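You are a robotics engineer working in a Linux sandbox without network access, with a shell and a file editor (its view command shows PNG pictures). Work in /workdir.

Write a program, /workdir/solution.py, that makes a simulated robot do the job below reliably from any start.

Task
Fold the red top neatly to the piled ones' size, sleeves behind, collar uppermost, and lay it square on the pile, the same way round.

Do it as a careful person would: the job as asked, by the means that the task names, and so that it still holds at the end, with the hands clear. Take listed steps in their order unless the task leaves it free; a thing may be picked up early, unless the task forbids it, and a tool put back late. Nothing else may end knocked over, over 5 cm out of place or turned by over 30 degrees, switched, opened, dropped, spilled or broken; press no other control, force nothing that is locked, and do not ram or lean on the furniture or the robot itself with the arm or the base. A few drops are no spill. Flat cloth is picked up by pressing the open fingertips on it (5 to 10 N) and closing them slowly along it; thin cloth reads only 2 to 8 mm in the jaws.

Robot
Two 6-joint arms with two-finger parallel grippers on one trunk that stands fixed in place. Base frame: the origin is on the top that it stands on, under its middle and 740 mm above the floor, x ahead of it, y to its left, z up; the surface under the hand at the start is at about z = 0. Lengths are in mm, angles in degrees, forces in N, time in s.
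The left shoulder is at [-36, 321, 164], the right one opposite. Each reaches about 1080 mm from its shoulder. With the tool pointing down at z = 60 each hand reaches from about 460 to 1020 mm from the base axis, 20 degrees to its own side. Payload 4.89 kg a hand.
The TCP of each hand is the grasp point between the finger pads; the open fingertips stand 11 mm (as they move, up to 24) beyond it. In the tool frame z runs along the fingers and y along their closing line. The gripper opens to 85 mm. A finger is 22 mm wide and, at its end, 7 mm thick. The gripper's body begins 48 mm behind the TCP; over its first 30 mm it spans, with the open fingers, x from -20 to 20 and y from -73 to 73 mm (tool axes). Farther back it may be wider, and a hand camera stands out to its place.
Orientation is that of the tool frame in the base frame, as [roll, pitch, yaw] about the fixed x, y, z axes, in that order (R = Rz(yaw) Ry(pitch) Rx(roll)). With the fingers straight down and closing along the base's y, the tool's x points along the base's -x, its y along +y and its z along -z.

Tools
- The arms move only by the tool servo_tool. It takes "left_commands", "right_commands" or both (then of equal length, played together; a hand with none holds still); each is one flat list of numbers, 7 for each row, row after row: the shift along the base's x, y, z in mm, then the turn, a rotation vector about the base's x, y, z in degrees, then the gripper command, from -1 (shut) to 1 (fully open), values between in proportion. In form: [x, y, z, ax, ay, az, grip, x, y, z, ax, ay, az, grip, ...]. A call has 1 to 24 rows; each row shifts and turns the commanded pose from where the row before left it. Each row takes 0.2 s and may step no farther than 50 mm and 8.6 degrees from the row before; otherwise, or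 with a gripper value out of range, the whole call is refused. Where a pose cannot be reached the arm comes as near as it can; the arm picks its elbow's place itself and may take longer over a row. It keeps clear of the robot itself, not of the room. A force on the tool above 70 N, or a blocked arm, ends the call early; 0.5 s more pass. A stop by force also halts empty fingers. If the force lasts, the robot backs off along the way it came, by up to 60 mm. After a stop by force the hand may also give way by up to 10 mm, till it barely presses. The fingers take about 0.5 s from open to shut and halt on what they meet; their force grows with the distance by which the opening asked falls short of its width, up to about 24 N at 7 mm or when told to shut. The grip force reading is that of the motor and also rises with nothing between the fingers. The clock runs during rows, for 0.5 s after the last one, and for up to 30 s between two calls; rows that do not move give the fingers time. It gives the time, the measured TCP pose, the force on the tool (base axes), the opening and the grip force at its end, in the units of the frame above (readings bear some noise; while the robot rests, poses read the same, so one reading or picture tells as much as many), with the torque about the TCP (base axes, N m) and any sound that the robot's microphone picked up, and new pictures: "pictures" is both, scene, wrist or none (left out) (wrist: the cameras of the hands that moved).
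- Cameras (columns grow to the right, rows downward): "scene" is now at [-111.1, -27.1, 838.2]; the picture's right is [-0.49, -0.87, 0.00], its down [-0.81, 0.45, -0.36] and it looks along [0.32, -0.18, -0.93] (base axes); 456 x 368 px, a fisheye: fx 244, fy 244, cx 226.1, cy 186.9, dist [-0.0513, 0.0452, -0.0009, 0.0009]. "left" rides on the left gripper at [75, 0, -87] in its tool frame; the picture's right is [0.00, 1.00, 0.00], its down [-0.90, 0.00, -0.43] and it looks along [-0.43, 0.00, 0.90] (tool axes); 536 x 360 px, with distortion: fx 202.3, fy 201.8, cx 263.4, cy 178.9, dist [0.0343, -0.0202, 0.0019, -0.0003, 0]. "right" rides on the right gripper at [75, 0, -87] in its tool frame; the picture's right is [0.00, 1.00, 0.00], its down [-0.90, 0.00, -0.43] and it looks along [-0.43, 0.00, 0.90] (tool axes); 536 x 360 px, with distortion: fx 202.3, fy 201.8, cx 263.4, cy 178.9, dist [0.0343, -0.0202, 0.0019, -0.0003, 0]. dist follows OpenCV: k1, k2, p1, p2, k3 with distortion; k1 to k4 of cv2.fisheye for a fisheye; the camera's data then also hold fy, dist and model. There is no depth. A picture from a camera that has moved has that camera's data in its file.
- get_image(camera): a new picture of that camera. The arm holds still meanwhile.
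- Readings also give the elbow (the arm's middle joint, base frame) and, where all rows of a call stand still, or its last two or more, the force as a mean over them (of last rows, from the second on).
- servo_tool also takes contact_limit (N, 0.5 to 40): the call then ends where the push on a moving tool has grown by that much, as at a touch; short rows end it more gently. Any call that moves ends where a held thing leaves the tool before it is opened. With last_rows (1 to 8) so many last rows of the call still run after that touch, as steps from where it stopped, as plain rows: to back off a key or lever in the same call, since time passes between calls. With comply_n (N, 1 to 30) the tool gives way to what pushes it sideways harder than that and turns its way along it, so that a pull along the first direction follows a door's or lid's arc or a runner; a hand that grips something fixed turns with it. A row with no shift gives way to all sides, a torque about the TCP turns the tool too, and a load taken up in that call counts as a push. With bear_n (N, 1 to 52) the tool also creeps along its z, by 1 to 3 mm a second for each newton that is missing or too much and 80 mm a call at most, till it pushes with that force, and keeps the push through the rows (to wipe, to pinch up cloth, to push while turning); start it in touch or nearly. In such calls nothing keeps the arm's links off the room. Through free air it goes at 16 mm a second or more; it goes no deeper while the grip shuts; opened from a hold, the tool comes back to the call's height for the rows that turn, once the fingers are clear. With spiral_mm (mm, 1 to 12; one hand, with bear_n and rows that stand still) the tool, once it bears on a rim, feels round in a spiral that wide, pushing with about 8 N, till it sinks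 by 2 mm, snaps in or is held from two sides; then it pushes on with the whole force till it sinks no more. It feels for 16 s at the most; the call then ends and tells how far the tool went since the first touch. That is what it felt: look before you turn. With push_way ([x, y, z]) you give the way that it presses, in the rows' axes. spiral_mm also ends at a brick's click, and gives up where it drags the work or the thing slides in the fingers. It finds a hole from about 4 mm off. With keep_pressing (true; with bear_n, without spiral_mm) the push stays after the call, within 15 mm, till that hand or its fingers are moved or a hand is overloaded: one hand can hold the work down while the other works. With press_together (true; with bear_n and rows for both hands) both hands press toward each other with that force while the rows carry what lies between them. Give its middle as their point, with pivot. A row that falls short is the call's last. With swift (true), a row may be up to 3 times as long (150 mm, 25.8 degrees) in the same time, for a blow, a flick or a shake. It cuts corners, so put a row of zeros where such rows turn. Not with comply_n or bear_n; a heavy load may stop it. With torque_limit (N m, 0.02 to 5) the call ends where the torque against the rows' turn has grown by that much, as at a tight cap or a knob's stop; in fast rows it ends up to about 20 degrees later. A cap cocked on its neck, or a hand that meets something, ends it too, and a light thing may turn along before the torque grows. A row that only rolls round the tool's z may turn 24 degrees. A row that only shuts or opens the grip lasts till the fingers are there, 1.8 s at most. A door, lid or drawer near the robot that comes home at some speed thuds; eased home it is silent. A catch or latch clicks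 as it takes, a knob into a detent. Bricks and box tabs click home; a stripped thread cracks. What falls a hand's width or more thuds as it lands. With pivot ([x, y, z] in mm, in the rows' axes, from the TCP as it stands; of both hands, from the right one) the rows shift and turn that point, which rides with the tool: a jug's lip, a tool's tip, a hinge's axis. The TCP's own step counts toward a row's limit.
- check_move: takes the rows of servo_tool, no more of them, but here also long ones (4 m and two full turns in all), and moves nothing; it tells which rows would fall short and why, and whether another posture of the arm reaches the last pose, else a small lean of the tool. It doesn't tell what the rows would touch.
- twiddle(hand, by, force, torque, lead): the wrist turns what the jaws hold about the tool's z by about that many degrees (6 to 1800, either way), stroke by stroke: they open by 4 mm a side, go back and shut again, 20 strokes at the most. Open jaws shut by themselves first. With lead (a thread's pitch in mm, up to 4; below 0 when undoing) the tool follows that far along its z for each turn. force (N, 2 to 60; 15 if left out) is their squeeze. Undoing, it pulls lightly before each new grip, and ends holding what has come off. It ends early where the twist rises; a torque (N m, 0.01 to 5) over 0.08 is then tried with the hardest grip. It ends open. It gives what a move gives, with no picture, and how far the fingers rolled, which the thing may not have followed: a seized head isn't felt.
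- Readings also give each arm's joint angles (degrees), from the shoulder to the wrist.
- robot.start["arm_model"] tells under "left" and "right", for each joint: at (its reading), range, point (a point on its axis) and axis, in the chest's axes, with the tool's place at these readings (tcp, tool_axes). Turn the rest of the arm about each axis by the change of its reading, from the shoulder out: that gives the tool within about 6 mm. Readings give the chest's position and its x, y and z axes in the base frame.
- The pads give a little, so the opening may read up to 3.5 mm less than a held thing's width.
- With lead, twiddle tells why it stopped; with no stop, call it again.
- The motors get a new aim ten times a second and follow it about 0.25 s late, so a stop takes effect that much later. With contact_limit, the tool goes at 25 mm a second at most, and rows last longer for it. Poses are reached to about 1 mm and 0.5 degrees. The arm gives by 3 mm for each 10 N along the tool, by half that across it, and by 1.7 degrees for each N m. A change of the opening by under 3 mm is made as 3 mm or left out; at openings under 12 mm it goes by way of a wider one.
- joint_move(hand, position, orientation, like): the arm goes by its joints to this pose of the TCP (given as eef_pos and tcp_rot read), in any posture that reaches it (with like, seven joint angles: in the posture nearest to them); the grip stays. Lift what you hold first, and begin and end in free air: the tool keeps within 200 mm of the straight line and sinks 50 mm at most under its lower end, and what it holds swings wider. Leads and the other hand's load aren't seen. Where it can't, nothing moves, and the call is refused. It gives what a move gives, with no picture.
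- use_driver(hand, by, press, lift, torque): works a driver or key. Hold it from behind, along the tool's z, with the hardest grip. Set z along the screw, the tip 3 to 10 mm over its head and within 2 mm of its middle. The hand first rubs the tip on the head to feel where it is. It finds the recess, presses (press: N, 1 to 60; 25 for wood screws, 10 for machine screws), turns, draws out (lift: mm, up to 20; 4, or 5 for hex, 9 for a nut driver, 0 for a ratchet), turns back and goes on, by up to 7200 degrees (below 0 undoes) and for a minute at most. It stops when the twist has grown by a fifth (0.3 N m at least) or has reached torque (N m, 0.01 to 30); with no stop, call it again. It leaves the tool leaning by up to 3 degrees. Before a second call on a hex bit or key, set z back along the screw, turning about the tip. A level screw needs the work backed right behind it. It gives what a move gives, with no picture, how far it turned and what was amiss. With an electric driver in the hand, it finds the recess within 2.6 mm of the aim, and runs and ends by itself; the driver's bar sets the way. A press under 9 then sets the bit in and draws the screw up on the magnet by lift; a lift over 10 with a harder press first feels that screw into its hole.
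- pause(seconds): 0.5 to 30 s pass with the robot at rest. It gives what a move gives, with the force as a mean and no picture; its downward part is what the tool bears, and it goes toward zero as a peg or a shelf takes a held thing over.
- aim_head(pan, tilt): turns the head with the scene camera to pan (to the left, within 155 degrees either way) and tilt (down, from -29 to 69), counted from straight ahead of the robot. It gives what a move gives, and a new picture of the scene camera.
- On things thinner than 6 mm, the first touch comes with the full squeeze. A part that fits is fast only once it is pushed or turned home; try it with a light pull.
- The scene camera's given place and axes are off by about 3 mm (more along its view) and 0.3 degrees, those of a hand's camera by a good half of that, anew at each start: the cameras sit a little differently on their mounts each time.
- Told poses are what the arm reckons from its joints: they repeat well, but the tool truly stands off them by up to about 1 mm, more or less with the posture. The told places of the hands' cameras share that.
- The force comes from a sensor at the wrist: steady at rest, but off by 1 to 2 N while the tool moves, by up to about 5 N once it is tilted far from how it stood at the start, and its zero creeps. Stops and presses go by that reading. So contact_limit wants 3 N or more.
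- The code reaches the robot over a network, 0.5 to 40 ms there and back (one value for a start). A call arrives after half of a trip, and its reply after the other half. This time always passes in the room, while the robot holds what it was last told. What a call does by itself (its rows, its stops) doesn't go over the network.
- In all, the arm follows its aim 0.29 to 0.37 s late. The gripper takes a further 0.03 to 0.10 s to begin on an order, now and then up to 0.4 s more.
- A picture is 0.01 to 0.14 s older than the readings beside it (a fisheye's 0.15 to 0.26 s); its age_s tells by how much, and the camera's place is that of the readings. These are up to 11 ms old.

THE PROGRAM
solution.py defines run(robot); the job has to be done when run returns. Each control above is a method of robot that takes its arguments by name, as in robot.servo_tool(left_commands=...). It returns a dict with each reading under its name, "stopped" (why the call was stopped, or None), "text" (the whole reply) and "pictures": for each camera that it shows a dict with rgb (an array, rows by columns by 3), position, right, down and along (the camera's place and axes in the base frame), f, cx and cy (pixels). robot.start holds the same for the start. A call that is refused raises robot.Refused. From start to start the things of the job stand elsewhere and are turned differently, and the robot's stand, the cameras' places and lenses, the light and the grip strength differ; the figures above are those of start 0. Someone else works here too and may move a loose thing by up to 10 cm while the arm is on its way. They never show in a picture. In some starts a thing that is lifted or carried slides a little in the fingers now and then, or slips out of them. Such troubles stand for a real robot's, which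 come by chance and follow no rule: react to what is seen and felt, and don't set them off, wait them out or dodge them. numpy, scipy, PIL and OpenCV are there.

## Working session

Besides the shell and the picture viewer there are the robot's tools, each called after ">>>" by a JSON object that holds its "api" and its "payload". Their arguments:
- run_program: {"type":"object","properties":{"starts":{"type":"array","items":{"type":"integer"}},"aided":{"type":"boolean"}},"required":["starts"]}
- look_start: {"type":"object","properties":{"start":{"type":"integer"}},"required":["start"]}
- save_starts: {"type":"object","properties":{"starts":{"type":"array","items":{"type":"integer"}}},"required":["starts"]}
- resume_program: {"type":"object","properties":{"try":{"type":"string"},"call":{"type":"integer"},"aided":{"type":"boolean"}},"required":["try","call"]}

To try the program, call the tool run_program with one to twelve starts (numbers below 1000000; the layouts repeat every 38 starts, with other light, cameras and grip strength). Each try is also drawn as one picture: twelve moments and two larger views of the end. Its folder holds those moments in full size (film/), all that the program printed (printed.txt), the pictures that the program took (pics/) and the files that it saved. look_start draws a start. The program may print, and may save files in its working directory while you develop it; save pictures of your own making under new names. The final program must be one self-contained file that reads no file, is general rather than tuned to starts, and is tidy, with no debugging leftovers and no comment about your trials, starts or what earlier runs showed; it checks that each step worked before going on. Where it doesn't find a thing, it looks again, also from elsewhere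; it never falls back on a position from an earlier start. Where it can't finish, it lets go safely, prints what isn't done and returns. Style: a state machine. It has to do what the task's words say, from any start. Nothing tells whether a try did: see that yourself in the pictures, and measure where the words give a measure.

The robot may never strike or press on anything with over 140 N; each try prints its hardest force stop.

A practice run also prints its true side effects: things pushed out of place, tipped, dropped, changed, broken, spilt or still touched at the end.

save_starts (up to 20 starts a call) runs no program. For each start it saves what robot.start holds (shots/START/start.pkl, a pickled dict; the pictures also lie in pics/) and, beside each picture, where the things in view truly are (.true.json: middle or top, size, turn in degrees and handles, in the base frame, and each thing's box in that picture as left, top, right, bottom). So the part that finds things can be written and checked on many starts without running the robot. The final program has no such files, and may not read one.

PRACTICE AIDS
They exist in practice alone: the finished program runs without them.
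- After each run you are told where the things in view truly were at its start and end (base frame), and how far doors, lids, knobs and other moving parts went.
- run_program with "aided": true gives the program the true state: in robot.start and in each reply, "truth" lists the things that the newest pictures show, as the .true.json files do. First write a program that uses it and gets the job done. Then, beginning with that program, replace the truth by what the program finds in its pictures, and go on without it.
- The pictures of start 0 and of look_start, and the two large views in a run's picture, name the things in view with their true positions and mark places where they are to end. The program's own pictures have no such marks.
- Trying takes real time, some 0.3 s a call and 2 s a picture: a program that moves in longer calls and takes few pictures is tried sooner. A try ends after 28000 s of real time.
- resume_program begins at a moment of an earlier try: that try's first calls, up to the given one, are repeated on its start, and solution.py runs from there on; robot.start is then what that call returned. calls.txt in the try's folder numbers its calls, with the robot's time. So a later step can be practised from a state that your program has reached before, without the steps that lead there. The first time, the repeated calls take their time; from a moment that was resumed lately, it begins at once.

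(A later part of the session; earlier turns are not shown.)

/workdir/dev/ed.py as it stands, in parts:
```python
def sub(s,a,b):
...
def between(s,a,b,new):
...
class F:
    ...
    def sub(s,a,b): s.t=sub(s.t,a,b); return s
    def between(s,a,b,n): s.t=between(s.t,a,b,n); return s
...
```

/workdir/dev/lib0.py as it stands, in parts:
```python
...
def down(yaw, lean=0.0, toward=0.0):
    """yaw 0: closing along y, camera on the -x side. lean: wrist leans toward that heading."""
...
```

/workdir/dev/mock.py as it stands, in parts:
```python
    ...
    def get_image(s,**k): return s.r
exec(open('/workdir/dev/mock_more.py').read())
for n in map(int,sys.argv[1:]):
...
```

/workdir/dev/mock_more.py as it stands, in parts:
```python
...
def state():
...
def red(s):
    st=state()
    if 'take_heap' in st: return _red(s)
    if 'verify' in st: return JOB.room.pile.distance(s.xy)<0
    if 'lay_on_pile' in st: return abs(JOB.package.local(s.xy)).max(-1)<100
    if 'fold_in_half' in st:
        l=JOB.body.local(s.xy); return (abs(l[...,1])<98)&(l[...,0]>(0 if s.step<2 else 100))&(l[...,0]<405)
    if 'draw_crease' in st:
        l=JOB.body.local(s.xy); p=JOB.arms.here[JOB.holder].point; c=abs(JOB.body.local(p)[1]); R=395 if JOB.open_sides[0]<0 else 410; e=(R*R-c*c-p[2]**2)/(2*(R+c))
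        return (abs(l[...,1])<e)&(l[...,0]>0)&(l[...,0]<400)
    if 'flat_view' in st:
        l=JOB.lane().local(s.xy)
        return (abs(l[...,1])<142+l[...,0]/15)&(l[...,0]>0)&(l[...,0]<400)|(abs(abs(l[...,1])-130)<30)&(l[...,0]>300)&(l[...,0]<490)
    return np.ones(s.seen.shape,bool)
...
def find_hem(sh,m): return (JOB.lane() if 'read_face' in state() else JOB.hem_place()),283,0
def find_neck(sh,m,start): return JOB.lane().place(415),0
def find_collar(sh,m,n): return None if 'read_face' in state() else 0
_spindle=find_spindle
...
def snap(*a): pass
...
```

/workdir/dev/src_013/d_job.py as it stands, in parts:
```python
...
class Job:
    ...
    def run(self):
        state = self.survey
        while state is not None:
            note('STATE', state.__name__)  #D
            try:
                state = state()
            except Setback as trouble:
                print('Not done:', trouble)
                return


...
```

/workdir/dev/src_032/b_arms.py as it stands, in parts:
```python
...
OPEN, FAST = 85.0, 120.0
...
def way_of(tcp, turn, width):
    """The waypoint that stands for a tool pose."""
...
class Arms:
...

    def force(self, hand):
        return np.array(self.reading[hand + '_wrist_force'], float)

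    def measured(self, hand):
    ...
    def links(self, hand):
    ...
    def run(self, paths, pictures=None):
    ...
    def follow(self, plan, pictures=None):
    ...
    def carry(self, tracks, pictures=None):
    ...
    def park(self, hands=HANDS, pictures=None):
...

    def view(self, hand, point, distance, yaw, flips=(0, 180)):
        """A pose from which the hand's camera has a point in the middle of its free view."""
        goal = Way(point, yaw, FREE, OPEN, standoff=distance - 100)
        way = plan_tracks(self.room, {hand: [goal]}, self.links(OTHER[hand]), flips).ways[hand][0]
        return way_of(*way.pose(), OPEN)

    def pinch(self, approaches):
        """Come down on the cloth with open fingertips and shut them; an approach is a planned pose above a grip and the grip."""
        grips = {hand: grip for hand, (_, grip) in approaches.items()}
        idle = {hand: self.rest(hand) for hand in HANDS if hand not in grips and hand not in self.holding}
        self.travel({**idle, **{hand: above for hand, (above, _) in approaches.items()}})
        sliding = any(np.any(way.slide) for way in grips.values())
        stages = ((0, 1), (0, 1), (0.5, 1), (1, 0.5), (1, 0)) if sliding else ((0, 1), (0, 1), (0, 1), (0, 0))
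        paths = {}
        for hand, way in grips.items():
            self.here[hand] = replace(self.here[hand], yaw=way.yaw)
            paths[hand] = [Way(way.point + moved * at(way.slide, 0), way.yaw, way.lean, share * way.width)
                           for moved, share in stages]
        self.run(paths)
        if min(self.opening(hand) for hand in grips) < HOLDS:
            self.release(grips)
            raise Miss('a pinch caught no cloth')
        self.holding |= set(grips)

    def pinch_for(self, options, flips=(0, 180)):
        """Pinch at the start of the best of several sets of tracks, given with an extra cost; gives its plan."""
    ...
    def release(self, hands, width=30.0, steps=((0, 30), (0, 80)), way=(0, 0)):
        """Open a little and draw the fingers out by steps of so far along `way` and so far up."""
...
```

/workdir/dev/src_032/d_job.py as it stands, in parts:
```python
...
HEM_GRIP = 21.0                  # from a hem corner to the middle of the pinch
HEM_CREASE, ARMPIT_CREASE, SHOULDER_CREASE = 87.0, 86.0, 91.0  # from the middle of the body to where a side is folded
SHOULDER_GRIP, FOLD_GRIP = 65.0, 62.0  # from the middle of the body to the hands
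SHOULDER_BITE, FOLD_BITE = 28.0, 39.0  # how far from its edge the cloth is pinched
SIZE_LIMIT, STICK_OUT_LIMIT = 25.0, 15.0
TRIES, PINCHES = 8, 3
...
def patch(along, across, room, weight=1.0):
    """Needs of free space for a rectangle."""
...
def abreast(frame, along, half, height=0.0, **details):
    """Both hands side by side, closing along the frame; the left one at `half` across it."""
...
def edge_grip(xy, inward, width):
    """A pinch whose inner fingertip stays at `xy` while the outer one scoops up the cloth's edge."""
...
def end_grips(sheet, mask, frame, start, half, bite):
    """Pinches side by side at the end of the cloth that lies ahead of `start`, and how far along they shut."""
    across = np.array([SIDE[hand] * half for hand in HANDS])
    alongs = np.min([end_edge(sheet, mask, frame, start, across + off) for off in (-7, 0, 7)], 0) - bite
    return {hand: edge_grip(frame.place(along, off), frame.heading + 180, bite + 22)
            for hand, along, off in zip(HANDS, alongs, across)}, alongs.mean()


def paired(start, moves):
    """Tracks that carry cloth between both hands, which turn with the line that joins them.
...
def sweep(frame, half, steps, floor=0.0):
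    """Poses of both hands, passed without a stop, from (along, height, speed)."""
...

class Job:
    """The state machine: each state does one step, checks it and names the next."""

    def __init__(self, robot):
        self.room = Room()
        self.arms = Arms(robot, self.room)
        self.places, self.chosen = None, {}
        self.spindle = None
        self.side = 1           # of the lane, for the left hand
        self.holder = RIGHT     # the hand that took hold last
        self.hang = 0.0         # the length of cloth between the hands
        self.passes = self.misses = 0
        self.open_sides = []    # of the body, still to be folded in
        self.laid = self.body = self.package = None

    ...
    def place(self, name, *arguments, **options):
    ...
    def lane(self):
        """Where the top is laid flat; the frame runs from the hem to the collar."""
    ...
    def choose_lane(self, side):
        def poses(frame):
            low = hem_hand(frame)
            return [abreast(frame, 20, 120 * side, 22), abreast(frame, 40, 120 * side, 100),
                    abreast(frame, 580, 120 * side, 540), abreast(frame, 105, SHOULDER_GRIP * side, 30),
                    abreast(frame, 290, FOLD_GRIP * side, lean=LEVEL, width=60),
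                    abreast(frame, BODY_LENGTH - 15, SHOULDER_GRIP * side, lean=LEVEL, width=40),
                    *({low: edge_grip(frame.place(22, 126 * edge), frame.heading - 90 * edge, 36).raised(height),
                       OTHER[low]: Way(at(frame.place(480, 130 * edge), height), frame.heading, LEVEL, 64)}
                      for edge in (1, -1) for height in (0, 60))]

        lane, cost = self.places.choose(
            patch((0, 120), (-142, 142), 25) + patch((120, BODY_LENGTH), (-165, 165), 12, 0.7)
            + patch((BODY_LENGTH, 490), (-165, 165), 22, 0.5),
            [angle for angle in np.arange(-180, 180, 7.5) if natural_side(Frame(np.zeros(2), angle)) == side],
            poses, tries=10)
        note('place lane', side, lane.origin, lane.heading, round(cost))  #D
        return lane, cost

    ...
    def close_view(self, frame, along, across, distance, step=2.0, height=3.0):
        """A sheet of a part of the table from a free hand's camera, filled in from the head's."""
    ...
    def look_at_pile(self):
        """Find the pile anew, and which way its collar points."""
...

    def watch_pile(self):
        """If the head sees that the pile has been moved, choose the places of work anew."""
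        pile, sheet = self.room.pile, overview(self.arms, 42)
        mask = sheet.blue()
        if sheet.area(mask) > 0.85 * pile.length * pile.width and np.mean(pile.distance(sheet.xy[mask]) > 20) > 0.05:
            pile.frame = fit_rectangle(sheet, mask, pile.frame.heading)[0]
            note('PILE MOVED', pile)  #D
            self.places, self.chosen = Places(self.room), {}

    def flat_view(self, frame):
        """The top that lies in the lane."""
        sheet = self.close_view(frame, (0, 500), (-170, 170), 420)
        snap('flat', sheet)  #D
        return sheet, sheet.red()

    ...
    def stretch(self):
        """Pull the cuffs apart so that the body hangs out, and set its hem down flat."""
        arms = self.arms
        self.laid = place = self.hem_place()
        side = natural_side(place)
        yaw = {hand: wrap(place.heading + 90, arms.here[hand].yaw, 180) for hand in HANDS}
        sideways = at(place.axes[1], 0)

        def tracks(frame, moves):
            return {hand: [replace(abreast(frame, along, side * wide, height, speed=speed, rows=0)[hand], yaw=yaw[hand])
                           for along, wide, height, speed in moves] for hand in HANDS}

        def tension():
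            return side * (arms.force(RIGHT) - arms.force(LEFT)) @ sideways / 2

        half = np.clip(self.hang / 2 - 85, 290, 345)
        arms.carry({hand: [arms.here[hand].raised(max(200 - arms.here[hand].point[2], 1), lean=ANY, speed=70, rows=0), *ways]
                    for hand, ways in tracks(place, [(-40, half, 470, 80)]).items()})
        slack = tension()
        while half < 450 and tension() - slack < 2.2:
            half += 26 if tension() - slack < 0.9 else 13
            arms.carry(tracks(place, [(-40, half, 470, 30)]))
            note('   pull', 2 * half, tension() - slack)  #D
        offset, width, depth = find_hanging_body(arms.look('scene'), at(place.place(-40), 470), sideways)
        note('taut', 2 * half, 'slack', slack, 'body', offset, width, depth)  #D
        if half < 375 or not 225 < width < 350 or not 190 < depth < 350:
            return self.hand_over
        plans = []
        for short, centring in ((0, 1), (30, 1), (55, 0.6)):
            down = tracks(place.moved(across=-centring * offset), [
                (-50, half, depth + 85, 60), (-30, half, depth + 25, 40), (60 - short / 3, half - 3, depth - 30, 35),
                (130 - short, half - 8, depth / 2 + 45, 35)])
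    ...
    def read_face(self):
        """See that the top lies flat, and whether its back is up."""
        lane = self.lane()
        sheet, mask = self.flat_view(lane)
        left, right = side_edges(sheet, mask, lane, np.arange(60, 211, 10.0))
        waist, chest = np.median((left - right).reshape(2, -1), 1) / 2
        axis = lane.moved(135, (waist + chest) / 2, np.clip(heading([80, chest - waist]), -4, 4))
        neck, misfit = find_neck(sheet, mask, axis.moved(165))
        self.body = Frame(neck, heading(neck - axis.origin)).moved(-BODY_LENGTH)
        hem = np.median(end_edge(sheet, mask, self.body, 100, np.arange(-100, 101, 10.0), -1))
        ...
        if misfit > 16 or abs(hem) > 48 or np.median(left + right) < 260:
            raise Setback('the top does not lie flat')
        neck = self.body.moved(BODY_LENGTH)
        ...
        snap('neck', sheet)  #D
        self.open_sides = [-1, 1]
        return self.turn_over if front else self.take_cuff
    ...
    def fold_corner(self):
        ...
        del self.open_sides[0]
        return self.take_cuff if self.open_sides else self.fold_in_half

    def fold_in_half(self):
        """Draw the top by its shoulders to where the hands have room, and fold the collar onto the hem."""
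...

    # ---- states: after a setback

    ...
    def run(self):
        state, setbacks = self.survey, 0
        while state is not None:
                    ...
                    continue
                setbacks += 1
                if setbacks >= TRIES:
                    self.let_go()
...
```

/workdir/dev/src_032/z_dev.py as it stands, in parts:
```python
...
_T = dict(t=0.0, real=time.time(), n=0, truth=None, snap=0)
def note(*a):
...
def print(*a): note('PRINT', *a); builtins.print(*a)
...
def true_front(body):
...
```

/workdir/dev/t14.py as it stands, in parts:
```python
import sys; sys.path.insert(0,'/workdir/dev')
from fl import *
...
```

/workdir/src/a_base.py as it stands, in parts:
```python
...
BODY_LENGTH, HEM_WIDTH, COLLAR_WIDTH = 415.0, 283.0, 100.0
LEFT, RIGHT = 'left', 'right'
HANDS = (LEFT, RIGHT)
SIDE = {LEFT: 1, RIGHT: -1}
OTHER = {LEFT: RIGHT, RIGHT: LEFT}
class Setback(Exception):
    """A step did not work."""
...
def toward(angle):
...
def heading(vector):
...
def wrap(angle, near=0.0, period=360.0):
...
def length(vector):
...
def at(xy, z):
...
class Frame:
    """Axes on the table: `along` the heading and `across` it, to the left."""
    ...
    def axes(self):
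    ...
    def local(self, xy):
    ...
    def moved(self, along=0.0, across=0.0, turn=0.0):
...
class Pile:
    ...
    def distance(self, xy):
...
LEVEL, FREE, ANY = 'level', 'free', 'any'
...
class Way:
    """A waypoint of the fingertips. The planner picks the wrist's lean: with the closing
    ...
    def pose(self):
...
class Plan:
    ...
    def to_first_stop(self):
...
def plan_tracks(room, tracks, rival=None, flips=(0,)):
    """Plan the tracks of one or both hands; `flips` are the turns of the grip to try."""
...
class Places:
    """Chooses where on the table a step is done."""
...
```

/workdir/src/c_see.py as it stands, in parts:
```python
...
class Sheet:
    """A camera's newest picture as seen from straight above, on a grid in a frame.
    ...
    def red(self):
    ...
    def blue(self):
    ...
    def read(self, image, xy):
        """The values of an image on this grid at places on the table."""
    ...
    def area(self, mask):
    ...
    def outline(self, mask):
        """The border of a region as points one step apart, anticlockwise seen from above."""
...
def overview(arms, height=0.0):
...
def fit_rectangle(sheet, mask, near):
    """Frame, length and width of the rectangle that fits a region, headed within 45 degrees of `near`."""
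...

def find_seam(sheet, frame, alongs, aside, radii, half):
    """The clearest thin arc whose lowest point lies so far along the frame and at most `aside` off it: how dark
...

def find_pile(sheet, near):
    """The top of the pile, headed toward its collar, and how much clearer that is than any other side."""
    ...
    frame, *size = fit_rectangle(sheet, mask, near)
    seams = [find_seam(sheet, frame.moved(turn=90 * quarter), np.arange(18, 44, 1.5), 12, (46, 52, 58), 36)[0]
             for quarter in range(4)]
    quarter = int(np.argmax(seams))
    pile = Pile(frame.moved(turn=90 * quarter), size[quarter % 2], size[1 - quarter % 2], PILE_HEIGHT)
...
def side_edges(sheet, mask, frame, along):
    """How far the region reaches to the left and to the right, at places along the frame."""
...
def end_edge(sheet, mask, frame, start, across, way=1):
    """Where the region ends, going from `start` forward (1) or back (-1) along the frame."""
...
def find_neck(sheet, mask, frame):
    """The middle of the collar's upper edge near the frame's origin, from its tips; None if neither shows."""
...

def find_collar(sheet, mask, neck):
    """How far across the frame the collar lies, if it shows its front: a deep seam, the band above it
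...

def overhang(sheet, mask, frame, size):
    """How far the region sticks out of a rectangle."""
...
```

```bash
cd /workdir; cat > /tmp/e.py <<'E'
import sys; sys.path.insert(0,'/workdir/dev')
from ed import *
with F('src/b_arms.py') as f:
    f.between('    def view(self','    def pinch(self','''    def view(self, hand, point, distance, yaw):
        """A pose from which the hand's camera has a point in the middle of its free view."""
        goals = [Way(point + at((77 - distance / 6) * toward(way), 0), way, FREE, OPEN, standoff=distance - 100)
                 for way in (yaw, yaw + 180)]
        plan = min((plan_tracks(self.room, {hand: [goal]}, self.links(OTHER[hand])) for goal in goals),
                   key=lambda plan: plan.cost)
        return way_of(*plan.ways[hand][0].pose(), OPEN)

''')
    f.sub('''    def force(self, hand):
        return np.array(self.reading[hand + '_wrist_force'], float)
''','''    def tension(self, way):
        """The pull between the hands, the left one lying that way from the right."""
        return np.subtract(self.reading['right_wrist_force'], self.reading['left_wrist_force'])[:2] @ way / 2
''')
with F('src/c_see.py') as f:
    f.between('def find_seam','def find_pile','''def lightness(sheet):
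    return cv2.GaussianBlur(np.log(np.maximum(sheet.rgb, 0).sum(-1) + 10), (0, 0), 1.25 / sheet.step)


def collar_seam(sheet, frame):
    """How clearly a thin dark arc, like the seam of a piled top's collar, lies ahead of the frame's origin."""
    light = lightness(sheet)
    along, across, radius = (grid.reshape(-1, 1)
                             for grid in np.meshgrid(np.arange(18, 44, 1.5), np.arange(-12, 13, 3), (46, 52, 58)))
    angle = np.linspace(-36, 36, 25) / radius
    below, on, above = (
        sheet.read(light, frame.place(along + radius - (radius - off) * np.cos(angle), across + (radius - off) * np.sin(angle)))
        for off in (-4.5, 0, 4.5))
    return np.clip(np.minimum(above, below) - on, -0.04, 0.04).mean(1).max()


''')
    f.between('    seams = [find_seam','    quarter =','''    seams = [collar_seam(sheet, frame.moved(turn=90 * quarter)) for quarter in range(4)]
''')
    f.between('def find_collar','def overhang','''def shows_front(sheet, mask, neck):
    """Whether a collar shows its front: a deep curved seam, the band above it and the dark opening above that."""
    light = np.where(mask, lightness(sheet), np.nan)
    along, across = (grid.reshape(-1, 1) for grid in np.meshgrid(np.arange(-56, -28, 1.5), np.arange(-8, 9, 2.0)))

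    def evidence(side, slope, curve):
        way = np.radians(slope + curve * np.arange(0, 45, 3.0))
        below, on, above, band, opening = (
            sheet.read(light, neck.place(along + np.cumsum(3 * np.sin(way)) + off * np.cos(way),
                                         across + side * (np.cumsum(3 * np.cos(way)) - off * np.sin(way))))
            for off in (-4, 0, 4, 11, 21))
        seam, step = np.clip([(np.minimum(above, below) - on) / 0.03, (band - opening) / 0.15], -1, 1)
        return np.mean(np.nan_to_num(seam, nan=-0.3) + np.nan_to_num(step, nan=0.3), 1)

    halves = [np.max([evidence(side, slope, curve) for slope in (-10, 0, 12, 25, 40) for curve in (0.3, 0.8, 1.3)], 0)
              for side in (1, -1)]
    note('   face', 100 * np.mean(halves, 0).max())  #D
    return np.mean(halves, 0).max() > 0.95


''')
    f.t=f.t[:f.t.index('def overhang')]+'''def measure_package(sheet, near):
    """The frame of the folded top, the least and greatest extent of its cloth there, and how far any part sticks out."""
    mask = sheet.red()
    if sheet.area(mask) < 20000:
        raise Setback('the folded top is not to be seen')
    frame, *size = fit_rectangle(sheet, mask, near)
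    border = frame.local(sheet.outline(mask))
    note('   measured', *size, border.min(0), border.max(0), 'fill', 100 * sheet.area(mask) / np.prod(np.ptp(border, axis=0)))  #D
    return frame.moved(*(border.min(0) + border.max(0)) / 2), np.ptp(border, axis=0), (abs(border) - np.array(size) / 2).max()
'''
    f.sub('''"""The frame of the folded top, the least and greatest extent of its cloth there, and how far any part sticks out."""''','''"""The frame of the folded top, its length and width over all, and how far any part sticks out."""''')
with F('src/d_job.py') as f:
    f.sub('87.0, 86.0, 91.0','87.0, 85.0, 93.0')
    f.sub('''in the middle''','''in the middle''') if False else None
    f.sub('''    return {hand: edge_grip(frame.place(along, off), frame.heading + 180, bite + 22)
            for hand, along, off in zip(HANDS, alongs, across)}, alongs.mean()''','''    return {hand: edge_grip(frame.place(along, off), frame.heading + 180, bite + 22)
            for hand, along, off in zip(HANDS, alongs, across)}, alongs''')
    f.sub('''            + patch((BODY_LENGTH, 490), (-165, 165), 22, 0.5),''','''            + patch((BODY_LENGTH, 490), (-165, 165), 22, 0.5) + patch((320, 460), (-225, 225), 0, 0.5),''')
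    f.between('    def watch_pile','    def flat_view','''    def watch_pile(self):
        """If the head sees the pile stand out of its place, follow it and choose the places of work anew."""
        pile, sheet = self.room.pile, overview(self.arms, 42)
        seen = pile.frame.local(sheet.xy[sheet.blue() & (pile.distance(sheet.xy) < 120)])
        if len(seen) > 150:
            (low, high), half = np.percentile(seen, (1, 99), axis=0), np.array([pile.length, pile.width]) / 2
            shift = np.maximum(high - half, 0) + np.minimum(low + half, 0)
            note('   pile shift', shift)  #D
            if length(shift) > 22:
                pile.frame = pile.frame.moved(*shift)
                note('PILE MOVED', pile)  #D
                self.places, self.chosen = Places(self.room), {}

''')
    f.sub('''        def tension():
            return side * (arms.force(RIGHT) - arms.force(LEFT)) @ sideways / 2

''','')
    f.sub('''        sideways = at(place.axes[1], 0)
''','''        tension = functools.partial(arms.tension, side * place.axes[1])
''')
    f.sub("at(place.place(-40), 470), sideways)","at(place.place(-40), 470), at(place.axes[1], 0))")
    f.between('        neck, misfit = find_neck','        self.open_sides = [-1, 1]','''        hem = np.median(end_edge(sheet, mask, axis, 0, np.arange(-100, 101, 10.0), -1))
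        top = np.median(end_edge(sheet, mask, axis, 165, np.arange(-40, 41, 5.0)))
        note('flat', lane.local(axis.place(top)), axis.heading - lane.heading, 'length', top - hem, 'width', np.median(left + right))  #D
        if abs(top - hem - BODY_LENGTH) > 55 or np.median(left + right) < 260:
            raise Setback('the top does not lie flat')
        sheet = self.close_view(axis.moved(top), (-65, 25), (-80, 80), 190, 1.0)
        snap('neck', sheet)  #D
        neck = find_neck(sheet, sheet.red(), axis.moved(top))
        if neck is None:
            raise Setback('the collar is not to be seen')
        self.body = Frame(neck, heading(neck - axis.origin)).moved(10 - BODY_LENGTH)
        front = shows_front(sheet, sheet.red(), Frame(neck, axis.heading))
        note('neck', axis.local(neck), 'true', _T['truth'] and axis.local(_T['truth']['neck']), 'front', front, 'TRUE', true_front(self.body))  #D
''')
    f.between('    def fold_in_half','    # ---- states: after a setback','''    def by_shoulders(self, frame, half, steps):
        """Tracks from (along, height, slant of the cloth, speed); the hand that holds farther up the top keeps that lead."""
        return {hand: [Way(at(frame.place(along + SIDE[hand] * self.lead * toward(slant)[0], SIDE[hand] * self.side * half),
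                              height + SIDE[hand] * self.lead * toward(slant)[1]),
                           wrap(frame.heading + 90, self.arms.here[hand].yaw, 180) if self.arms.holding else frame.heading + 270,
                           speed=speed, rows=int(slant == 50), liked=-20 * frame.axes[0] if slant == 180 else None)
                       for along, height, slant, speed in steps] for hand in HANDS}

    def take_shoulders(self):
        """Draw the top by its shoulders to where the hands have room for the last fold."""
        arms, pile, body = self.arms, self.room.pile, self.body
        sheet = self.close_view(body, (0, 420), (-130, 130), 350, 1.5)
        mask = sheet.red()
        snap('strip', sheet)  #D
        left, right = side_edges(sheet, mask, body, np.arange(40, 361, 10.0))
        note('sides', left[::2], right[::2], 'true neck', _T['truth'] and body.local(_T['truth']['neck']))  #D
        if not pile.width - 45 < np.median(left + right) < pile.width + 28 or max(left + right) > pile.width + 45:
            raise Setback('the sides are not folded in as they should be')
        half = np.clip(min(left[-1], right[-1]) - 14, 54, SHOULDER_GRIP)
        grips, alongs = end_grips(sheet, mask, body, 300, self.side * half, SHOULDER_BITE + 8 * self.misses)
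        self.lead = (alongs[0] - alongs[1]) / 2
        self.hang = alongs.mean() - np.median(end_edge(sheet, mask, body, 100, np.arange(-80, 81, 10.0), -1))
        note('   shoulders', half, alongs, 'hang', self.hang)  #D
        options = []
        for far in (470, 440, 410, 380):
            steps = [(alongs.mean() + 5, 20, 0, 20), (far, 110, 50, 30), *last_fold(far, far + 30 - self.hang + HEM_LAP)]
            options.append(({hand: [grips[hand], *ways] for hand, ways in self.by_shoulders(body, half, steps).items()},
                            (470 - far) / 5))
        arms.follow(arms.pinch_for(options).to_first_stop())
        return self.fold_in_half

    def fold_in_half(self):
        """Pull the collar taut, and lay it on the middle of the hem."""
        arms, body = self.arms, self.body
        apart = self.side * body.axes[1]
        slack = arms.tension(apart)
        for _ in range(3):
            arms.run({hand: [replace(way, point=way.point + at(4 * SIDE[hand] * apart, 0))] for hand, way in arms.here.items()})
            note('   pull', arms.tension(apart) - slack)  #D
            if arms.tension(apart) - slack > 1.2:
                break
        held = np.array([body.local(arms.here[hand].point) for hand in HANDS])
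        far, half = held[:, 0].mean(), np.ptp(held[:, 1]) / 2
        sheet = Sheet(arms, 'scene', body, (-60, 340), (-200, 200), 2, 8)
        mask, expected = sheet.red(), far + 30 - self.hang
        snap('drawn', sheet)  #D
        left, right = side_edges(sheet, mask, body, expected + np.arange(35, 146, 10.0))
        near, middle = np.median((left - right).reshape(2, -1), 1) / 2
        lower = body.moved(expected)
        if 165 < np.median(left + right) < 235:
            lower = body.moved(expected + 90, (near + middle) / 2, np.clip(heading([60, middle - near]), -8, 8)).moved(-90)
        hem = np.median(end_edge(sheet, mask, lower, 70, np.arange(-70, 71, 10.0), -1))
        lower = lower.moved(hem if abs(hem) < 35 else 0)
        note('drawn', far, 'lower', body.local(lower.origin), lower.heading - body.heading, 'hem', hem, 'width', np.median(left + right))  #D
        lap = HEM_LAP + np.clip(360 - self.hang, 0, 12)
        arms.carry(self.by_shoulders(lower, half, last_fold(lower.local(body.place(far))[0], lap)))
        arms.release(HANDS, 24, ((14, 8), (24, 40), (24, 90)), -lower.axes[0])
        self.package = lower.moved(98)
        return self.lay_on_pile

    def flaws(self, sheet, near):
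        """The frame and length of the folded top, and what is wrong with its shape."""
        pile = self.room.pile
        frame, size, stick_out = measure_package(sheet, near)
        note('package', frame.heading - near, *size, 'out', stick_out, 'pile', pile.length, pile.width)  #D
        checks = {'it is not the size of the pile': max(abs(size - [pile.length, pile.width])) > SIZE_LIMIT,
                  'a part of it sticks out': stick_out > STICK_OUT_LIMIT}
        return frame, size, [flaw for flaw, found in checks.items() if found]

    def lay_on_pile(self):
        """Carry the folded top by its fold, and lay it on the pile from the collar's end on."""
        arms = self.arms
        arms.park(pictures='scene')
        self.look_at_pile()
        pile = self.room.pile
        sheet = self.close_view(self.package, (-115, 115), (-116, 116), 380, 1.0, 16)
        snap('package', sheet)  #D
        package, size, flaws = self.flaws(sheet, self.package.heading)
        note('   at', self.package.local(package.origin), flaws)  #D
        flaws = [] if max(abs(size - 200)) < 50 else flaws  #D
        if flaws and self.setbacks < TRIES - 2:
            raise Setback(f'the top is not folded neatly: {flaws[0]}')
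        grips, alongs = end_grips(sheet, sheet.red(), package, 0, self.side * FOLD_GRIP, FOLD_BITE)
        start, across, hang, end = alongs.mean(), self.side * (FOLD_GRIP + 2), size[0] - 52, size[0] / 2 - 29

        def over_pile():
            return abreast(pile.frame.moved(turn=180), -135, across, pile.height + hang + 35, speed=40)

        def lay_down():
            goal = pile.frame.moved(turn=180)
            return [abreast(goal, -135, across, pile.height + hang - 15, speed=25, rows=3),
                    *sweep(goal, across, ((-65, hang - 25, 22), (0, hang - 58, 22), (end - 25, 58, 22)), pile.height),
                    abreast(goal, end, across, pile.height + 16, speed=22, rows=0, liked=40 * goal.axes[0])]

        lift = sweep(package, across, ((start - 5, 60, 30), (start - 50, hang - 10, 35), (start - 40, hang + 85, 40)))
        arms.follow(arms.pinch_for([(paired(grips, [*lift, over_pile(), *lay_down()]), 0)]).to_first_stop(), 'scene')
        self.watch_pile()
        arms.carry({hand: ways[1:] for hand, ways in paired(arms.here, [over_pile(), *lay_down()]).items()})
        arms.release(HANDS, 32, ((20, 5), (40, 12), (45, 90)), -pile.frame.axes[0])
        return self.verify

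    def verify(self):
        """Measure the top as it lies on the pile."""
        pile = self.room.pile
        sheet = self.close_view(pile.frame, (-110, 110), (-111, 111), 380, 1.0, pile.height + 16)
        snap('final', sheet)  #D
        self.arms.park(pictures='scene')
        self.watch_pile()
        frame, size, flaws = self.flaws(sheet, pile.frame.heading)
        astray = abs(pile.frame.local(frame.origin)) + abs(size - [pile.length, pile.width]) / 2
        if max(astray) > SIZE_LIMIT or abs(frame.heading - pile.frame.heading) > 10:
            flaws.append('it does not lie square on the pile')
        note('FINAL', pile.frame.local(frame.origin), 'astray', astray, flaws, 'true neck', _T['truth'] and frame.local(_T['truth']['neck']))  #D
        flaws = []  #D
        if flaws and self.setbacks < TRIES - 2:
            raise Setback(f'the top on the pile is not right: {flaws[0]}')
        print(f'Not done: the top lies on the pile, but {flaws[0]}.' if flaws else 'Done.')
        return None

''')
    f.sub("return self.take_cuff if self.open_sides else self.fold_in_half","return self.take_cuff if self.open_sides else self.take_shoulders")
    f.sub('''class Job:''','''def last_fold(far, end):
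    """The arc of the shoulders from where they are held to where they are laid down."""
    return [(far + share * (end - far), height, slant, 35)
            for share, height, slant in ((0.27, 130, 90), (0.58, 135, 130), (0.86, 80, 165), (1, 28, 180))]


class Job:''')
    f.sub("SIZE_LIMIT, STICK_OUT_LIMIT = 25.0, 15.0","HEM_LAP = 38.0                   # from the hem to where the pinched shoulders are laid on it\nSIZE_LIMIT, STICK_OUT_LIMIT = 25.0, 15.0")
    f.sub("self.hang = 0.0         # the length of cloth between the hands","self.hang = 0.0         # the length of cloth between the hands, or below them\n        self.lead = 0.0         # how much farther up the top the left hand holds than their middle")
    f.sub("self.passes = self.misses = 0","self.passes = self.misses = self.setbacks = 0")
    f.sub("state, setbacks = self.survey, 0","state = self.survey")
    f.sub('''                setbacks += 1
                if setbacks >= TRIES:''','''                self.setbacks += 1
                if self.setbacks >= TRIES:''')
with F('dev/mock_more.py') as f:
    f.sub("if 'fold_in_half' in st:","if 'fold_in_half' in st or 'take_shoulders' in st:")
    f.sub("(0 if s.step<2 else 100)","(0 if s.step<2 else 130)")
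    f.sub("return JOB.lane().place(415),0","return JOB.lane().place(405)")
    f.sub("def find_collar(sh,m,n): return None if 'read_face' in state() else 0","def shows_front(sh,m,n): return False")
E
python3 /tmp/e.py && python3 dev/build.py && time dev/mockall.sh 0 1 2 3 5 7 8 10 14 22 25 26 36; cat /tmp/mk/3.out | tail -5
```

```text
1886 lines
0:  1 [ 220. -240.] 30.0 2 -1 [660. 80.] -142.5 0[('left', -24, 40), ('right', -32, 35), ('left', -18, 32), ('right', -26, 32), ('left', -18, 40), ('right', -26, 40), ('left', -16, 26), ('right', -24, 23), ('left', 8, 40), ('right', 0, 40)][('left', 0, 40)][('rig 0
1:  1 [140. 240.] -52.5 4[('left', -34, 40), ('right', -26, 20), ('left', -30, 40), ('right', -22, 40), ('left', -28, 40), ('right', -20, 40), ('left', -27, 40), ('right', -19, 24), ('left', 0, 40), ('right', 8, 40)][('right', 0, 40)][('left', 0, 40)][('left+righ 0
2:  1 [ 140. -240.] 60.0 9 -1 [ 200. -280.] 82.5 18[('left', -33, 30), ('right', -25, 30), ('left', -30, 40), ('right', -22, 40), ('left', -28, 40), ('right', -20, 40), ('left', -27, 34), ('right', -19, 34), ('left', -1, 40), ('right', 7, 40)][('right', 0, 40)][( 0
3:  1 [ 120. -260.] 52.5 16 -1 [ 160. -280.] 82.5 21[('left', -32, 20), ('right', -24, 20), ('left', -28, 40), ('right', -20, 40), ('left', -26, 18), ('right', -18, 18), ('left', -26, 40), ('right', -18, 40), ('left', 0, 34), ('right', 8, 34)][('right', 0, 40)][( 0
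5:  1 [ 180. -240.] 45.0 5 -1 [ 220. -300.] 82.5 4[('left', -34, 40), ('right', -26, 40), ('left', -30, 40), ('right', -22, 40), ('left', -28, 40), ('right', -20, 40), ('left', -27, 40), ('right', -19, 40), ('left', 0, 40), ('right', 8, 40)][('right', 0, 40)][('l 0
7:  1 [ 120. -280.] 60.0 8 -1 [ 220. -300.] 82.5 6[('left', -26, 20), ('right', -34, 20), ('left', -21, 40), ('right', -29, 40), ('left', -19, 40), ('right', -27, 40), ('left', -19, 40), ('right', -27, 40), ('left', 8, 40), ('right', 0, 40)][('left', 0, 40)][('ri 0
8:  1 [ 160. -260.] 45.0 6 -1 [520. 60.] -135.0 10[('left', -34, 40), ('right', -26, 40), ('left', -30, 39), ('right', -22, 40), ('left', -28, 40), ('right', -20, 40), ('left', -27, 40), ('right', -19, 40), ('left', 0, 40), ('right', 8, 40)][('right', 0, 40)][('l 0
10:  1 [ 120. -280.] 45.0 10 -1 [ 160. -280.] 82.5 21[('left', -34, 40), ('right', -26, 40), ('left', -30, 40), ('right', -22, 40), ('left', -27, 40), ('right', -19, 40), ('left', -27, 40), ('right', -19, 40), ('left', 0, 40), ('right', 8, 40)][('right', 0, 40)][( 0
14:  1 [ 100. -240.] 45.0 7 -1 [ 400. -200.] 120.0 37[('left', 33, 1), ('right', 41, 1), ('left', -28, 40), ('right', -20, 40), ('left', 36, 1), ('right', 44, 1), ('left', -26, 28), ('right', -18, 30), ('left', 0, 23), ('right', 8, 23)][('right', 0, 40)][('left',  0
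22:  1 [ 140. -240.] 60.0 13 -1 [340. 220.] -112.5 25[('left', -33, 19), ('right', -25, 19), ('left', -29, 40), ('right', -21, 40), ('left', -28, 28), ('right', -20, 27), ('left', -26, 40), ('right', -18, 40), ('left', -1, 40), ('right', 7, 40)][('right', 0, 40)][ 0
25:  1 [120. 240.] -52.5 4[('left', -33, 40), ('right', -25, 39), ('left', -29, 40), ('right', -21, 33), ('left', -27, 31), ('right', -19, 31), ('left', -26, 36), ('right', -18, 40), ('left', 0, 40), ('right', 8, 40)][('right', 0, 40)][('left', 0, 40)][('left+righ 0
26:  1 [ 140. -240.] 60.0 12 -1 [ 240. -280.] 90.0 14[('left', -34, 40), ('right', -26, 40), ('left', -30, 40), ('right', -22, 40), ('left', -28, 40), ('right', -20, 40), ('left', -28, 40), ('right', -20, 32), ('left', 0, 40), ('right', 8, 40)][('right', 0, 40)][( 0
36:  1 [ 120. -280.] 45.0 7 -1 [ 160. -280.] 82.5 15[('left', -32, 20), ('right', -24, 20), ('left', -29, 40), ('right', -21, 40), ('left', -27, 21), ('right', -19, 21), ('left', -26, 38), ('right', -18, 32), ('left', -1, 40), ('right', 7, 40)][('right', 0, 40)][( 0
Done.
real	2m32.791s
user	4m43.343s
sys	0m3.140s
```

```bash
cd /workdir; for n in 0 1 2 3 5 7 8 10 14 22 25 26 36; do echo "== $n $(grep -c STATE /tmp/mk/$n/log.txt) $(grep PRINT /tmp/mk/$n/log.txt | tr '\n' ';' | cut -c1-200)"; grep -E '^  plan |STATE' /tmp/mk/$n/log.txt | grep -B1 '  plan ' | grep -v '^--' | cut -c1-110 | head -8; done; grep -A40 "STATE take_shoulders" /tmp/mk/3/log.txt | cut -c1-200
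```

```text
== 0 20 PRINT Done.;
STATE hand_over
  plan 187 -20 -20.2 fingers/body right 3 4 [ 278. -190.  349.] [ 19. -58.] [-26. -28. 115.  35. 129. -86.]
== 1 21 PRINT Done.;
STATE clear_shoulder
  plan 412 -27 -26.5 wrist/upper right 13 15 [-81. 275. 166.] [39. -7.] [ 76.  27.  87. 111. 130. -95.]
== 2 21 PRINT Done.;
STATE clear_shoulder
  plan 372 -22 -21.8 wrist/upper right 14 16 [-111.  309.  166.] [39. -7.] [ 79.  32.  81. 112. 130. -91.]
== 3 20 PRINT Done.;
== 5 21 PRINT Done.;
STATE clear_shoulder
  plan 469 -34 -33.5 wrist/upper right 13 15 [-89. 295. 166.] [39. -7.] [ 77.  30.  83. 111. 130. -94.]
== 7 21 PRINT Done.;
STATE clear_shoulder
  plan 294 -13 -13.4 wrist/upper right 13 15 [-116.  300.  166.] [39. -7.] [ 80.  31.  82. 113. 130. -91.]
== 8 21 PRINT Done.;
STATE clear_shoulder
  plan 399 -25 -25.1 wrist/upper right 13 15 [-80. 272. 166.] [39. -7.] [ 76.  27.  88. 111. 130. -95.]
== 10 20 PRINT Done.;
== 14 20 PRINT Done.;
== 22 21 PRINT Done.;
STATE clear_shoulder
  plan 356 -20 -20.1 wrist/upper right 14 16 [-111.  305.  166.] [39. -7.] [ 79.  31.  81. 112. 130. -91.]
== 25 21 PRINT Done.;
STATE clear_shoulder
  plan 399 -25 -25.0 wrist/upper right 13 15 [-79. 271. 166.] [39. -7.] [ 76.  27.  88. 111. 130. -95.]
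STATE lay_sleeve
  plan 128 1 0.6 upper/wrist right 9 11 [ 450. -470.  330.] [0. 0.] [-27. -17. 105.  88.  90. -27.]
== 26 21 PRINT Done.;
STATE clear_shoulder
  plan 309 -15 -14.7 wrist/upper right 14 16 [-116.  304.  166.] [39. -7.] [ 80.  31.  82. 113. 130. -90.]
== 36 20 PRINT Done.;
STATE take_shoulders
#69 servo5 t=131.5 r=17 [450. 470. 351.] w50.0 f[-0. -0. -0.] [216. -53. 265.] w85.0 f[0. 0. 0.]
sides [98. 98. 98. 98. 98. 98. 98. 98. 98. 98. 98. 98. 98. 98. 98. 98. 98.] [98. 98. 98. 98. 98. 98. 98. 98. 98. 98. 98. 98. 98. 98. 98. 98. 98.] true neck None
   shoulders 65.0 [377. 377.] hang 377.0
   plans [('left+right', 4, 18)]
#70 servo6 t=133.8 r=18 [313.  98.  47.] w50.0 f[ 0. -0.  0.] [418.  18.  48.] w50.0 f[-0.  0. -0.]
#71 servo5 t=135.3 r=18 [298.  79.  25.] w2.5 f[ 0. -0.  0.] [403.  -2.  25.] w2.5 f[-0.  0. -0.]
#72 servo6 t=137.0 r=18 [355. 152. 134.] w2.5 f[ 0. -0.  0.] [459.  71. 135.] w2.5 f[-0.  0. -0.]
STATE fold_in_half
#73 servo1 t=137.7 r=18 [351. 155. 134.] w2.5 f[ 0. -0.  0.] [462.  68. 135.] w2.5 f[-0.  0. -0.]
   pull 0.0
#74 servo1 t=138.4 r=18 [348. 157. 134.] w2.5 f[ 0. -0.  0.] [466.  66. 135.] w2.5 f[-0.  0. -0.]
   pull 0.0
#75 servo1 t=139.1 r=18 [345. 160. 134.] w2.5 f[ 0. -0.  0.] [469.  63. 135.] w2.5 f[-0.  0. -0.]
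   pull 0.0
drawn 470.0 lower [130.  -1.] 0.0 hem 7.0 width 196.0
#76 servo10 t=141.7 r=18 [159. -86.  52.] w2.5 f[ 0. -0.  0.] [ 286. -182.   54.] w2.5 f[-0.  0. -0.]
#77 servo5 t=143.3 r=18 [ 144. -105.  145.] w24.0 f[ 0. -0.  0.] [ 276. -193.  146.] w24.0 f[-0.  0. -0.]
STATE lay_on_pile
#78 servo8 t=145.7 r=18 [450. 470. 354.] w24.0 f[-0. -6. -0.] [ 450. -470.  354.] w24.0 f[0. 6. 0.]
#79 servo3 t=147.0 r=18 [450. 470. 354.] w24.0 f[ 0. -0. -0.] [ 489. -229.  222.] w85.0 f[-0.  0.  0.]
pile Pile(frame=Frame(origin=([ 461., -234.]), heading=198.0), length=195, width=195, height=50.0) 1000
#80 servo3 t=148.3 r=18 [450. 470. 354.] w24.0 f[-0. -0. -0.] [268. -69. 306.] w85.0 f[0. 0. 0.]
   measured 199.2 199.0 [-100. -100.] [100. 100.] fill 99.5
package 0.1 199.9 200.3 out 0.6 pile 195 195
   at [-0. -0.] []
   plans [('left+right', 8, 25)]
#81 servo7 t=150.9 r=19 [266.  31.  45.] w61.0 f[ 0. -0.  0.] [368. -46.  46.] w61.0 f[-0.  0. -0.]
#82 servo5 t=152.4 r=19 [247.   6.  25.] w2.5 f[ 0. -0.  0.] [350. -71.  26.] w2.5 f[-0.  0. -0.]
#83 servo13 t=155.5 r=19 [ 313. -215.  257.] w2.5 f[ 0. -0.  0.] [ 356. -342.  259.] w2.5 f[-0.  0. -0.]
#84 servo16 t=159.3 r=19 [ 519. -149.   89.] w2.5 f[ 0. -0.  0.] [ 560. -273.   90.] w2.5 f[-0.  0. -0.]
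#85 servo5 t=160.9 r=19 [ 559. -135.  184.] w32.0 f[ 0. -0.  0.] [ 600. -259.  186.] w32.0 f[-0.  0. -0.]
STATE verify
#86 servo6 t=162.9 r=20 [450. 470. 353.] w32.0 f[ 0. -0.  0.] [ 474. -230.  356.] w85.0 f[-0.  0. -0.]
#87 servo2 t=164.0 r=20 [450. 470. 353.] w32.0 f[-0. -6. -0.] [ 450. -470.  340.] w85.0 f[0. 6. 0.]
   measured 195.0 195.0 [-97. -97.] [97. 97.] fill 101.0
package 0.0 194.0 194.0 out -0.5 pile 195 195
FINAL [-0.  0.] astray [0. 0.] [] true neck None
PRINT Done.
cpu 20.2
```

>>> {"api": "run_program", "payload": {"starts": [3,5,7,8,0,25], "aided": true}}

```text
start 3: the program ran to its end; ended at 206 s after 88 calls; force stops 0; side effects: none; picture: runs/033_start3/film.png
truly, at the start (base frame, mm): red thermal top middle [220.0, -11.0, 27.0], its own corners (two of the hem, then the upper outer ends) [[277.0, -89.0, 2.0], [126.0, 83.0, 4.0], [205.0, 39.0, 1.0], [237.0, -17.0, 1.0]], the middle of its top edge [130.0, -13.0, 2.0], 16% lying open; folded blue thermal top middle [461.0, -234.0, 39.0], turned 108.0 degrees; folded green thermal top middle [464.0, -245.0, 13.0], turned 106.0 degrees
truly, at the end (base frame, mm): red thermal top middle [477.0, -236.0, 68.0], its own corners (two of the hem, then the upper outer ends) [[399.0, -204.0, 58.0], [447.0, -323.0, 68.0], [415.0, -205.0, 73.0], [455.0, -292.0, 66.0]], the middle of its top edge [381.0, -269.0, 58.0], 24% lying open; folded blue thermal top middle [461.0, -234.0, 39.0], turned 108.0 degrees; folded green thermal top middle [464.0, -245.0, 13.0], turned 106.0 degrees
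Done.

start 5: the program ran to its end; ended at 258 s after 111 calls; force stops 0; side effects: none; picture: runs/033_start5/film.png
truly, at the start (base frame, mm): red thermal top middle [305.0, 56.0, 27.0], its own corners (two of the hem, then the upper outer ends) [[393.0, 17.0, 2.0], [177.0, 93.0, 4.0], [268.0, 93.0, 1.0], [323.0, 59.0, 1.0]], the middle of its top edge [228.0, 11.0, 2.0], 16% lying open; folded blue thermal top middle [564.0, -253.0, 39.0], turned 168.0 degrees; folded green thermal top middle [583.0, -251.0, 13.0], turned 166.0 degrees
truly, at the end (base frame, mm): red thermal top middle [578.0, -227.0, 66.0], its own corners (two of the hem, then the upper outer ends) [[552.0, -299.0, 65.0], [600.0, -287.0, 67.0], [520.0, -258.0, 61.0], [605.0, -285.0, 68.0]], the middle of its top edge [552.0, -315.0, 65.0], 25% lying open; folded blue thermal top middle [564.0, -253.0, 39.0], turned 168.0 degrees; folded green thermal top middle [583.0, -251.0, 13.0], turned 166.0 degrees
Done.

start 7: the program ran to its end; ended at 291 s after 128 calls; force stops 0; side effects: thermal top is still touched; picture: runs/033_start7/film.png
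truly, at the start (base frame, mm): red thermal top middle [258.0, -61.0, 27.0], its own corners (two of the hem, then the upper outer ends) [[333.0, -122.0, 2.0], [143.0, 7.0, 4.0], [231.0, -16.0, 1.0], [276.0, -62.0, 1.0]], the middle of its top edge [172.0, -85.0, 2.0], 16% lying open; folded blue thermal top middle [531.0, -181.0, 39.0], turned 151.0 degrees; folded green thermal top middle [556.0, -178.0, 13.0], turned 148.0 degrees
truly, at the end (base frame, mm): red thermal top middle [196.0, -13.0, 18.0], its own corners (two of the hem, then the upper outer ends) [[131.0, -208.0, 77.0], [132.0, 162.0, 65.0], [224.0, 148.0, 2.0], [217.0, -178.0, 3.0]], the middle of its top edge [260.0, -17.0, 6.0], 40% lying open; star knob middle [-113.0, 113.0, 12.0], turned 135.0 degrees; brush stand middle [-125.0, 283.0, 66.0], turned 135.0 degrees; dust guard middle [-192.0, 175.0, 46.0], turned 135.0 degrees; folded blue thermal top middle [531.0, -181.0, 39.0], turned 151.0 degrees; clamp disc middle [-255.0, 255.0, 6.0], turned 135.0 degrees; folded green thermal top middle [556.0, -178.0, 13.0], turned 148.0 degrees
take_cuff: a cuff is not to be seen
lay_sleeve: a move was stopped: stopped in row 7 (left hand): the arm was blocked (arm near the other arm); the commanded pose is now the measured one

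start 8: the program ran to its end; ended at 264 s after 110 calls; force stops 0; side effects: none; picture: runs/033_start8/film.png
truly, at the start (base frame, mm): red thermal top middle [323.0, -18.0, 27.0], its own corners (two of the hem, then the upper outer ends) [[405.0, -68.0, 2.0], [199.0, 33.0, 4.0], [290.0, 23.0, 1.0], [340.0, -17.0, 1.0]], the middle of its top edge [240.0, -54.0, 2.0], 16% lying open; folded blue thermal top middle [535.0, -323.0, 39.0], turned 116.0 degrees; folded green thermal top middle [541.0, -332.0, 13.0], turned 113.0 degrees
truly, at the end (base frame, mm): red thermal top middle [555.0, -322.0, 66.0], its own corners (two of the hem, then the upper outer ends) [[458.0, -323.0, 66.0], [508.0, -371.0, 56.0], [495.0, -291.0, 63.0], [553.0, -381.0, 64.0]], the middle of its top edge [465.0, -360.0, 66.0], 25% lying open; folded blue thermal top middle [535.0, -323.0, 39.0], turned 116.0 degrees; folded green thermal top middle [541.0, -332.0, 13.0], turned 113.0 degrees
hand_over: the cloth slipped out of the fingers
Done.

start 0: the program ran to its end; ended at 224 s after 88 calls; force stops 0; side effects: none; picture: runs/033_start0/film.png
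truly, at the start (base frame, mm): red thermal top middle [183.0, -75.0, 27.0], its own corners (two of the hem, then the upper outer ends) [[136.0, 9.0, 2.0], [264.0, -181.0, 4.0], [191.0, -127.0, 1.0], [167.0, -67.0, 1.0]], the middle of its top edge [272.0, -85.0, 2.0], 16% lying open; dust guard middle [412.0, -560.0, 46.0], turned -90.0 degrees; clamp disc middle [400.0, -660.0, 6.0], turned -90.0 degrees; leaflet middle [688.0, -750.0, 133.0], turned -90.0 degrees; star knob middle [400.0, -460.0, 12.0], turned -90.0 degrees; brush stand middle [260.0, -590.0, 66.0], turned -90.0 degrees; folded blue thermal top middle [266.0, 172.0, 39.0], turned -80.0 degrees; folded green thermal top middle [248.0, 186.0, 13.0], turned -83.0 degrees; new brush drum middle [370.0, -950.0, 35.0], turned -90.0 degrees
truly, at the end (base frame, mm): red thermal top middle [246.0, 176.0, 66.0], its own corners (two of the hem, then the upper outer ends) [[319.0, 142.0, 65.0], [281.0, 218.0, 58.0], [342.0, 136.0, 65.0], [250.0, 149.0, 70.0]], the middle of its top edge [361.0, 192.0, 59.0], 23% lying open; dust guard middle [412.0, -560.0, 46.0], turned -90.0 degrees; star knob middle [400.0, -460.0, 12.0], turned -90.0 degrees; clamp disc middle [400.0, -660.0, 6.0], turned -90.0 degrees; brush stand middle [260.0, -590.0, 66.0], turned -90.0 degrees; leaflet middle [688.0, -750.0, 133.0], turned -90.0 degrees
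Done.

start 25: the program ran to its end; ended at 217 s after 91 calls; force stops 0; side effects: none; picture: runs/033_start25/film.png
truly, at the start (base frame, mm): red thermal top middle [262.0, -1.0, 27.0], its own corners (two of the hem, then the upper outer ends) [[325.0, -75.0, 2.0], [161.0, 86.0, 4.0], [244.0, 48.0, 1.0], [280.0, -6.0, 1.0]], the middle of its top edge [173.0, -9.0, 2.0], 16% lying open; folded blue thermal top middle [671.0, -253.0, 39.0], turned 136.0 degrees; folded green thermal top middle [688.0, -256.0, 13.0], turned 133.0 degrees
truly, at the end (base frame, mm): red thermal top middle [692.0, -247.0, 68.0], its own corners (two of the hem, then the upper outer ends) [[646.0, -235.0, 57.0], [683.0, -328.0, 64.0], [621.0, -267.0, 62.0], [697.0, -306.0, 67.0]], the middle of its top edge [606.0, -323.0, 59.0], 22% lying open; folded blue thermal top middle [671.0, -253.0, 39.0], turned 136.0 degrees
Done.
```

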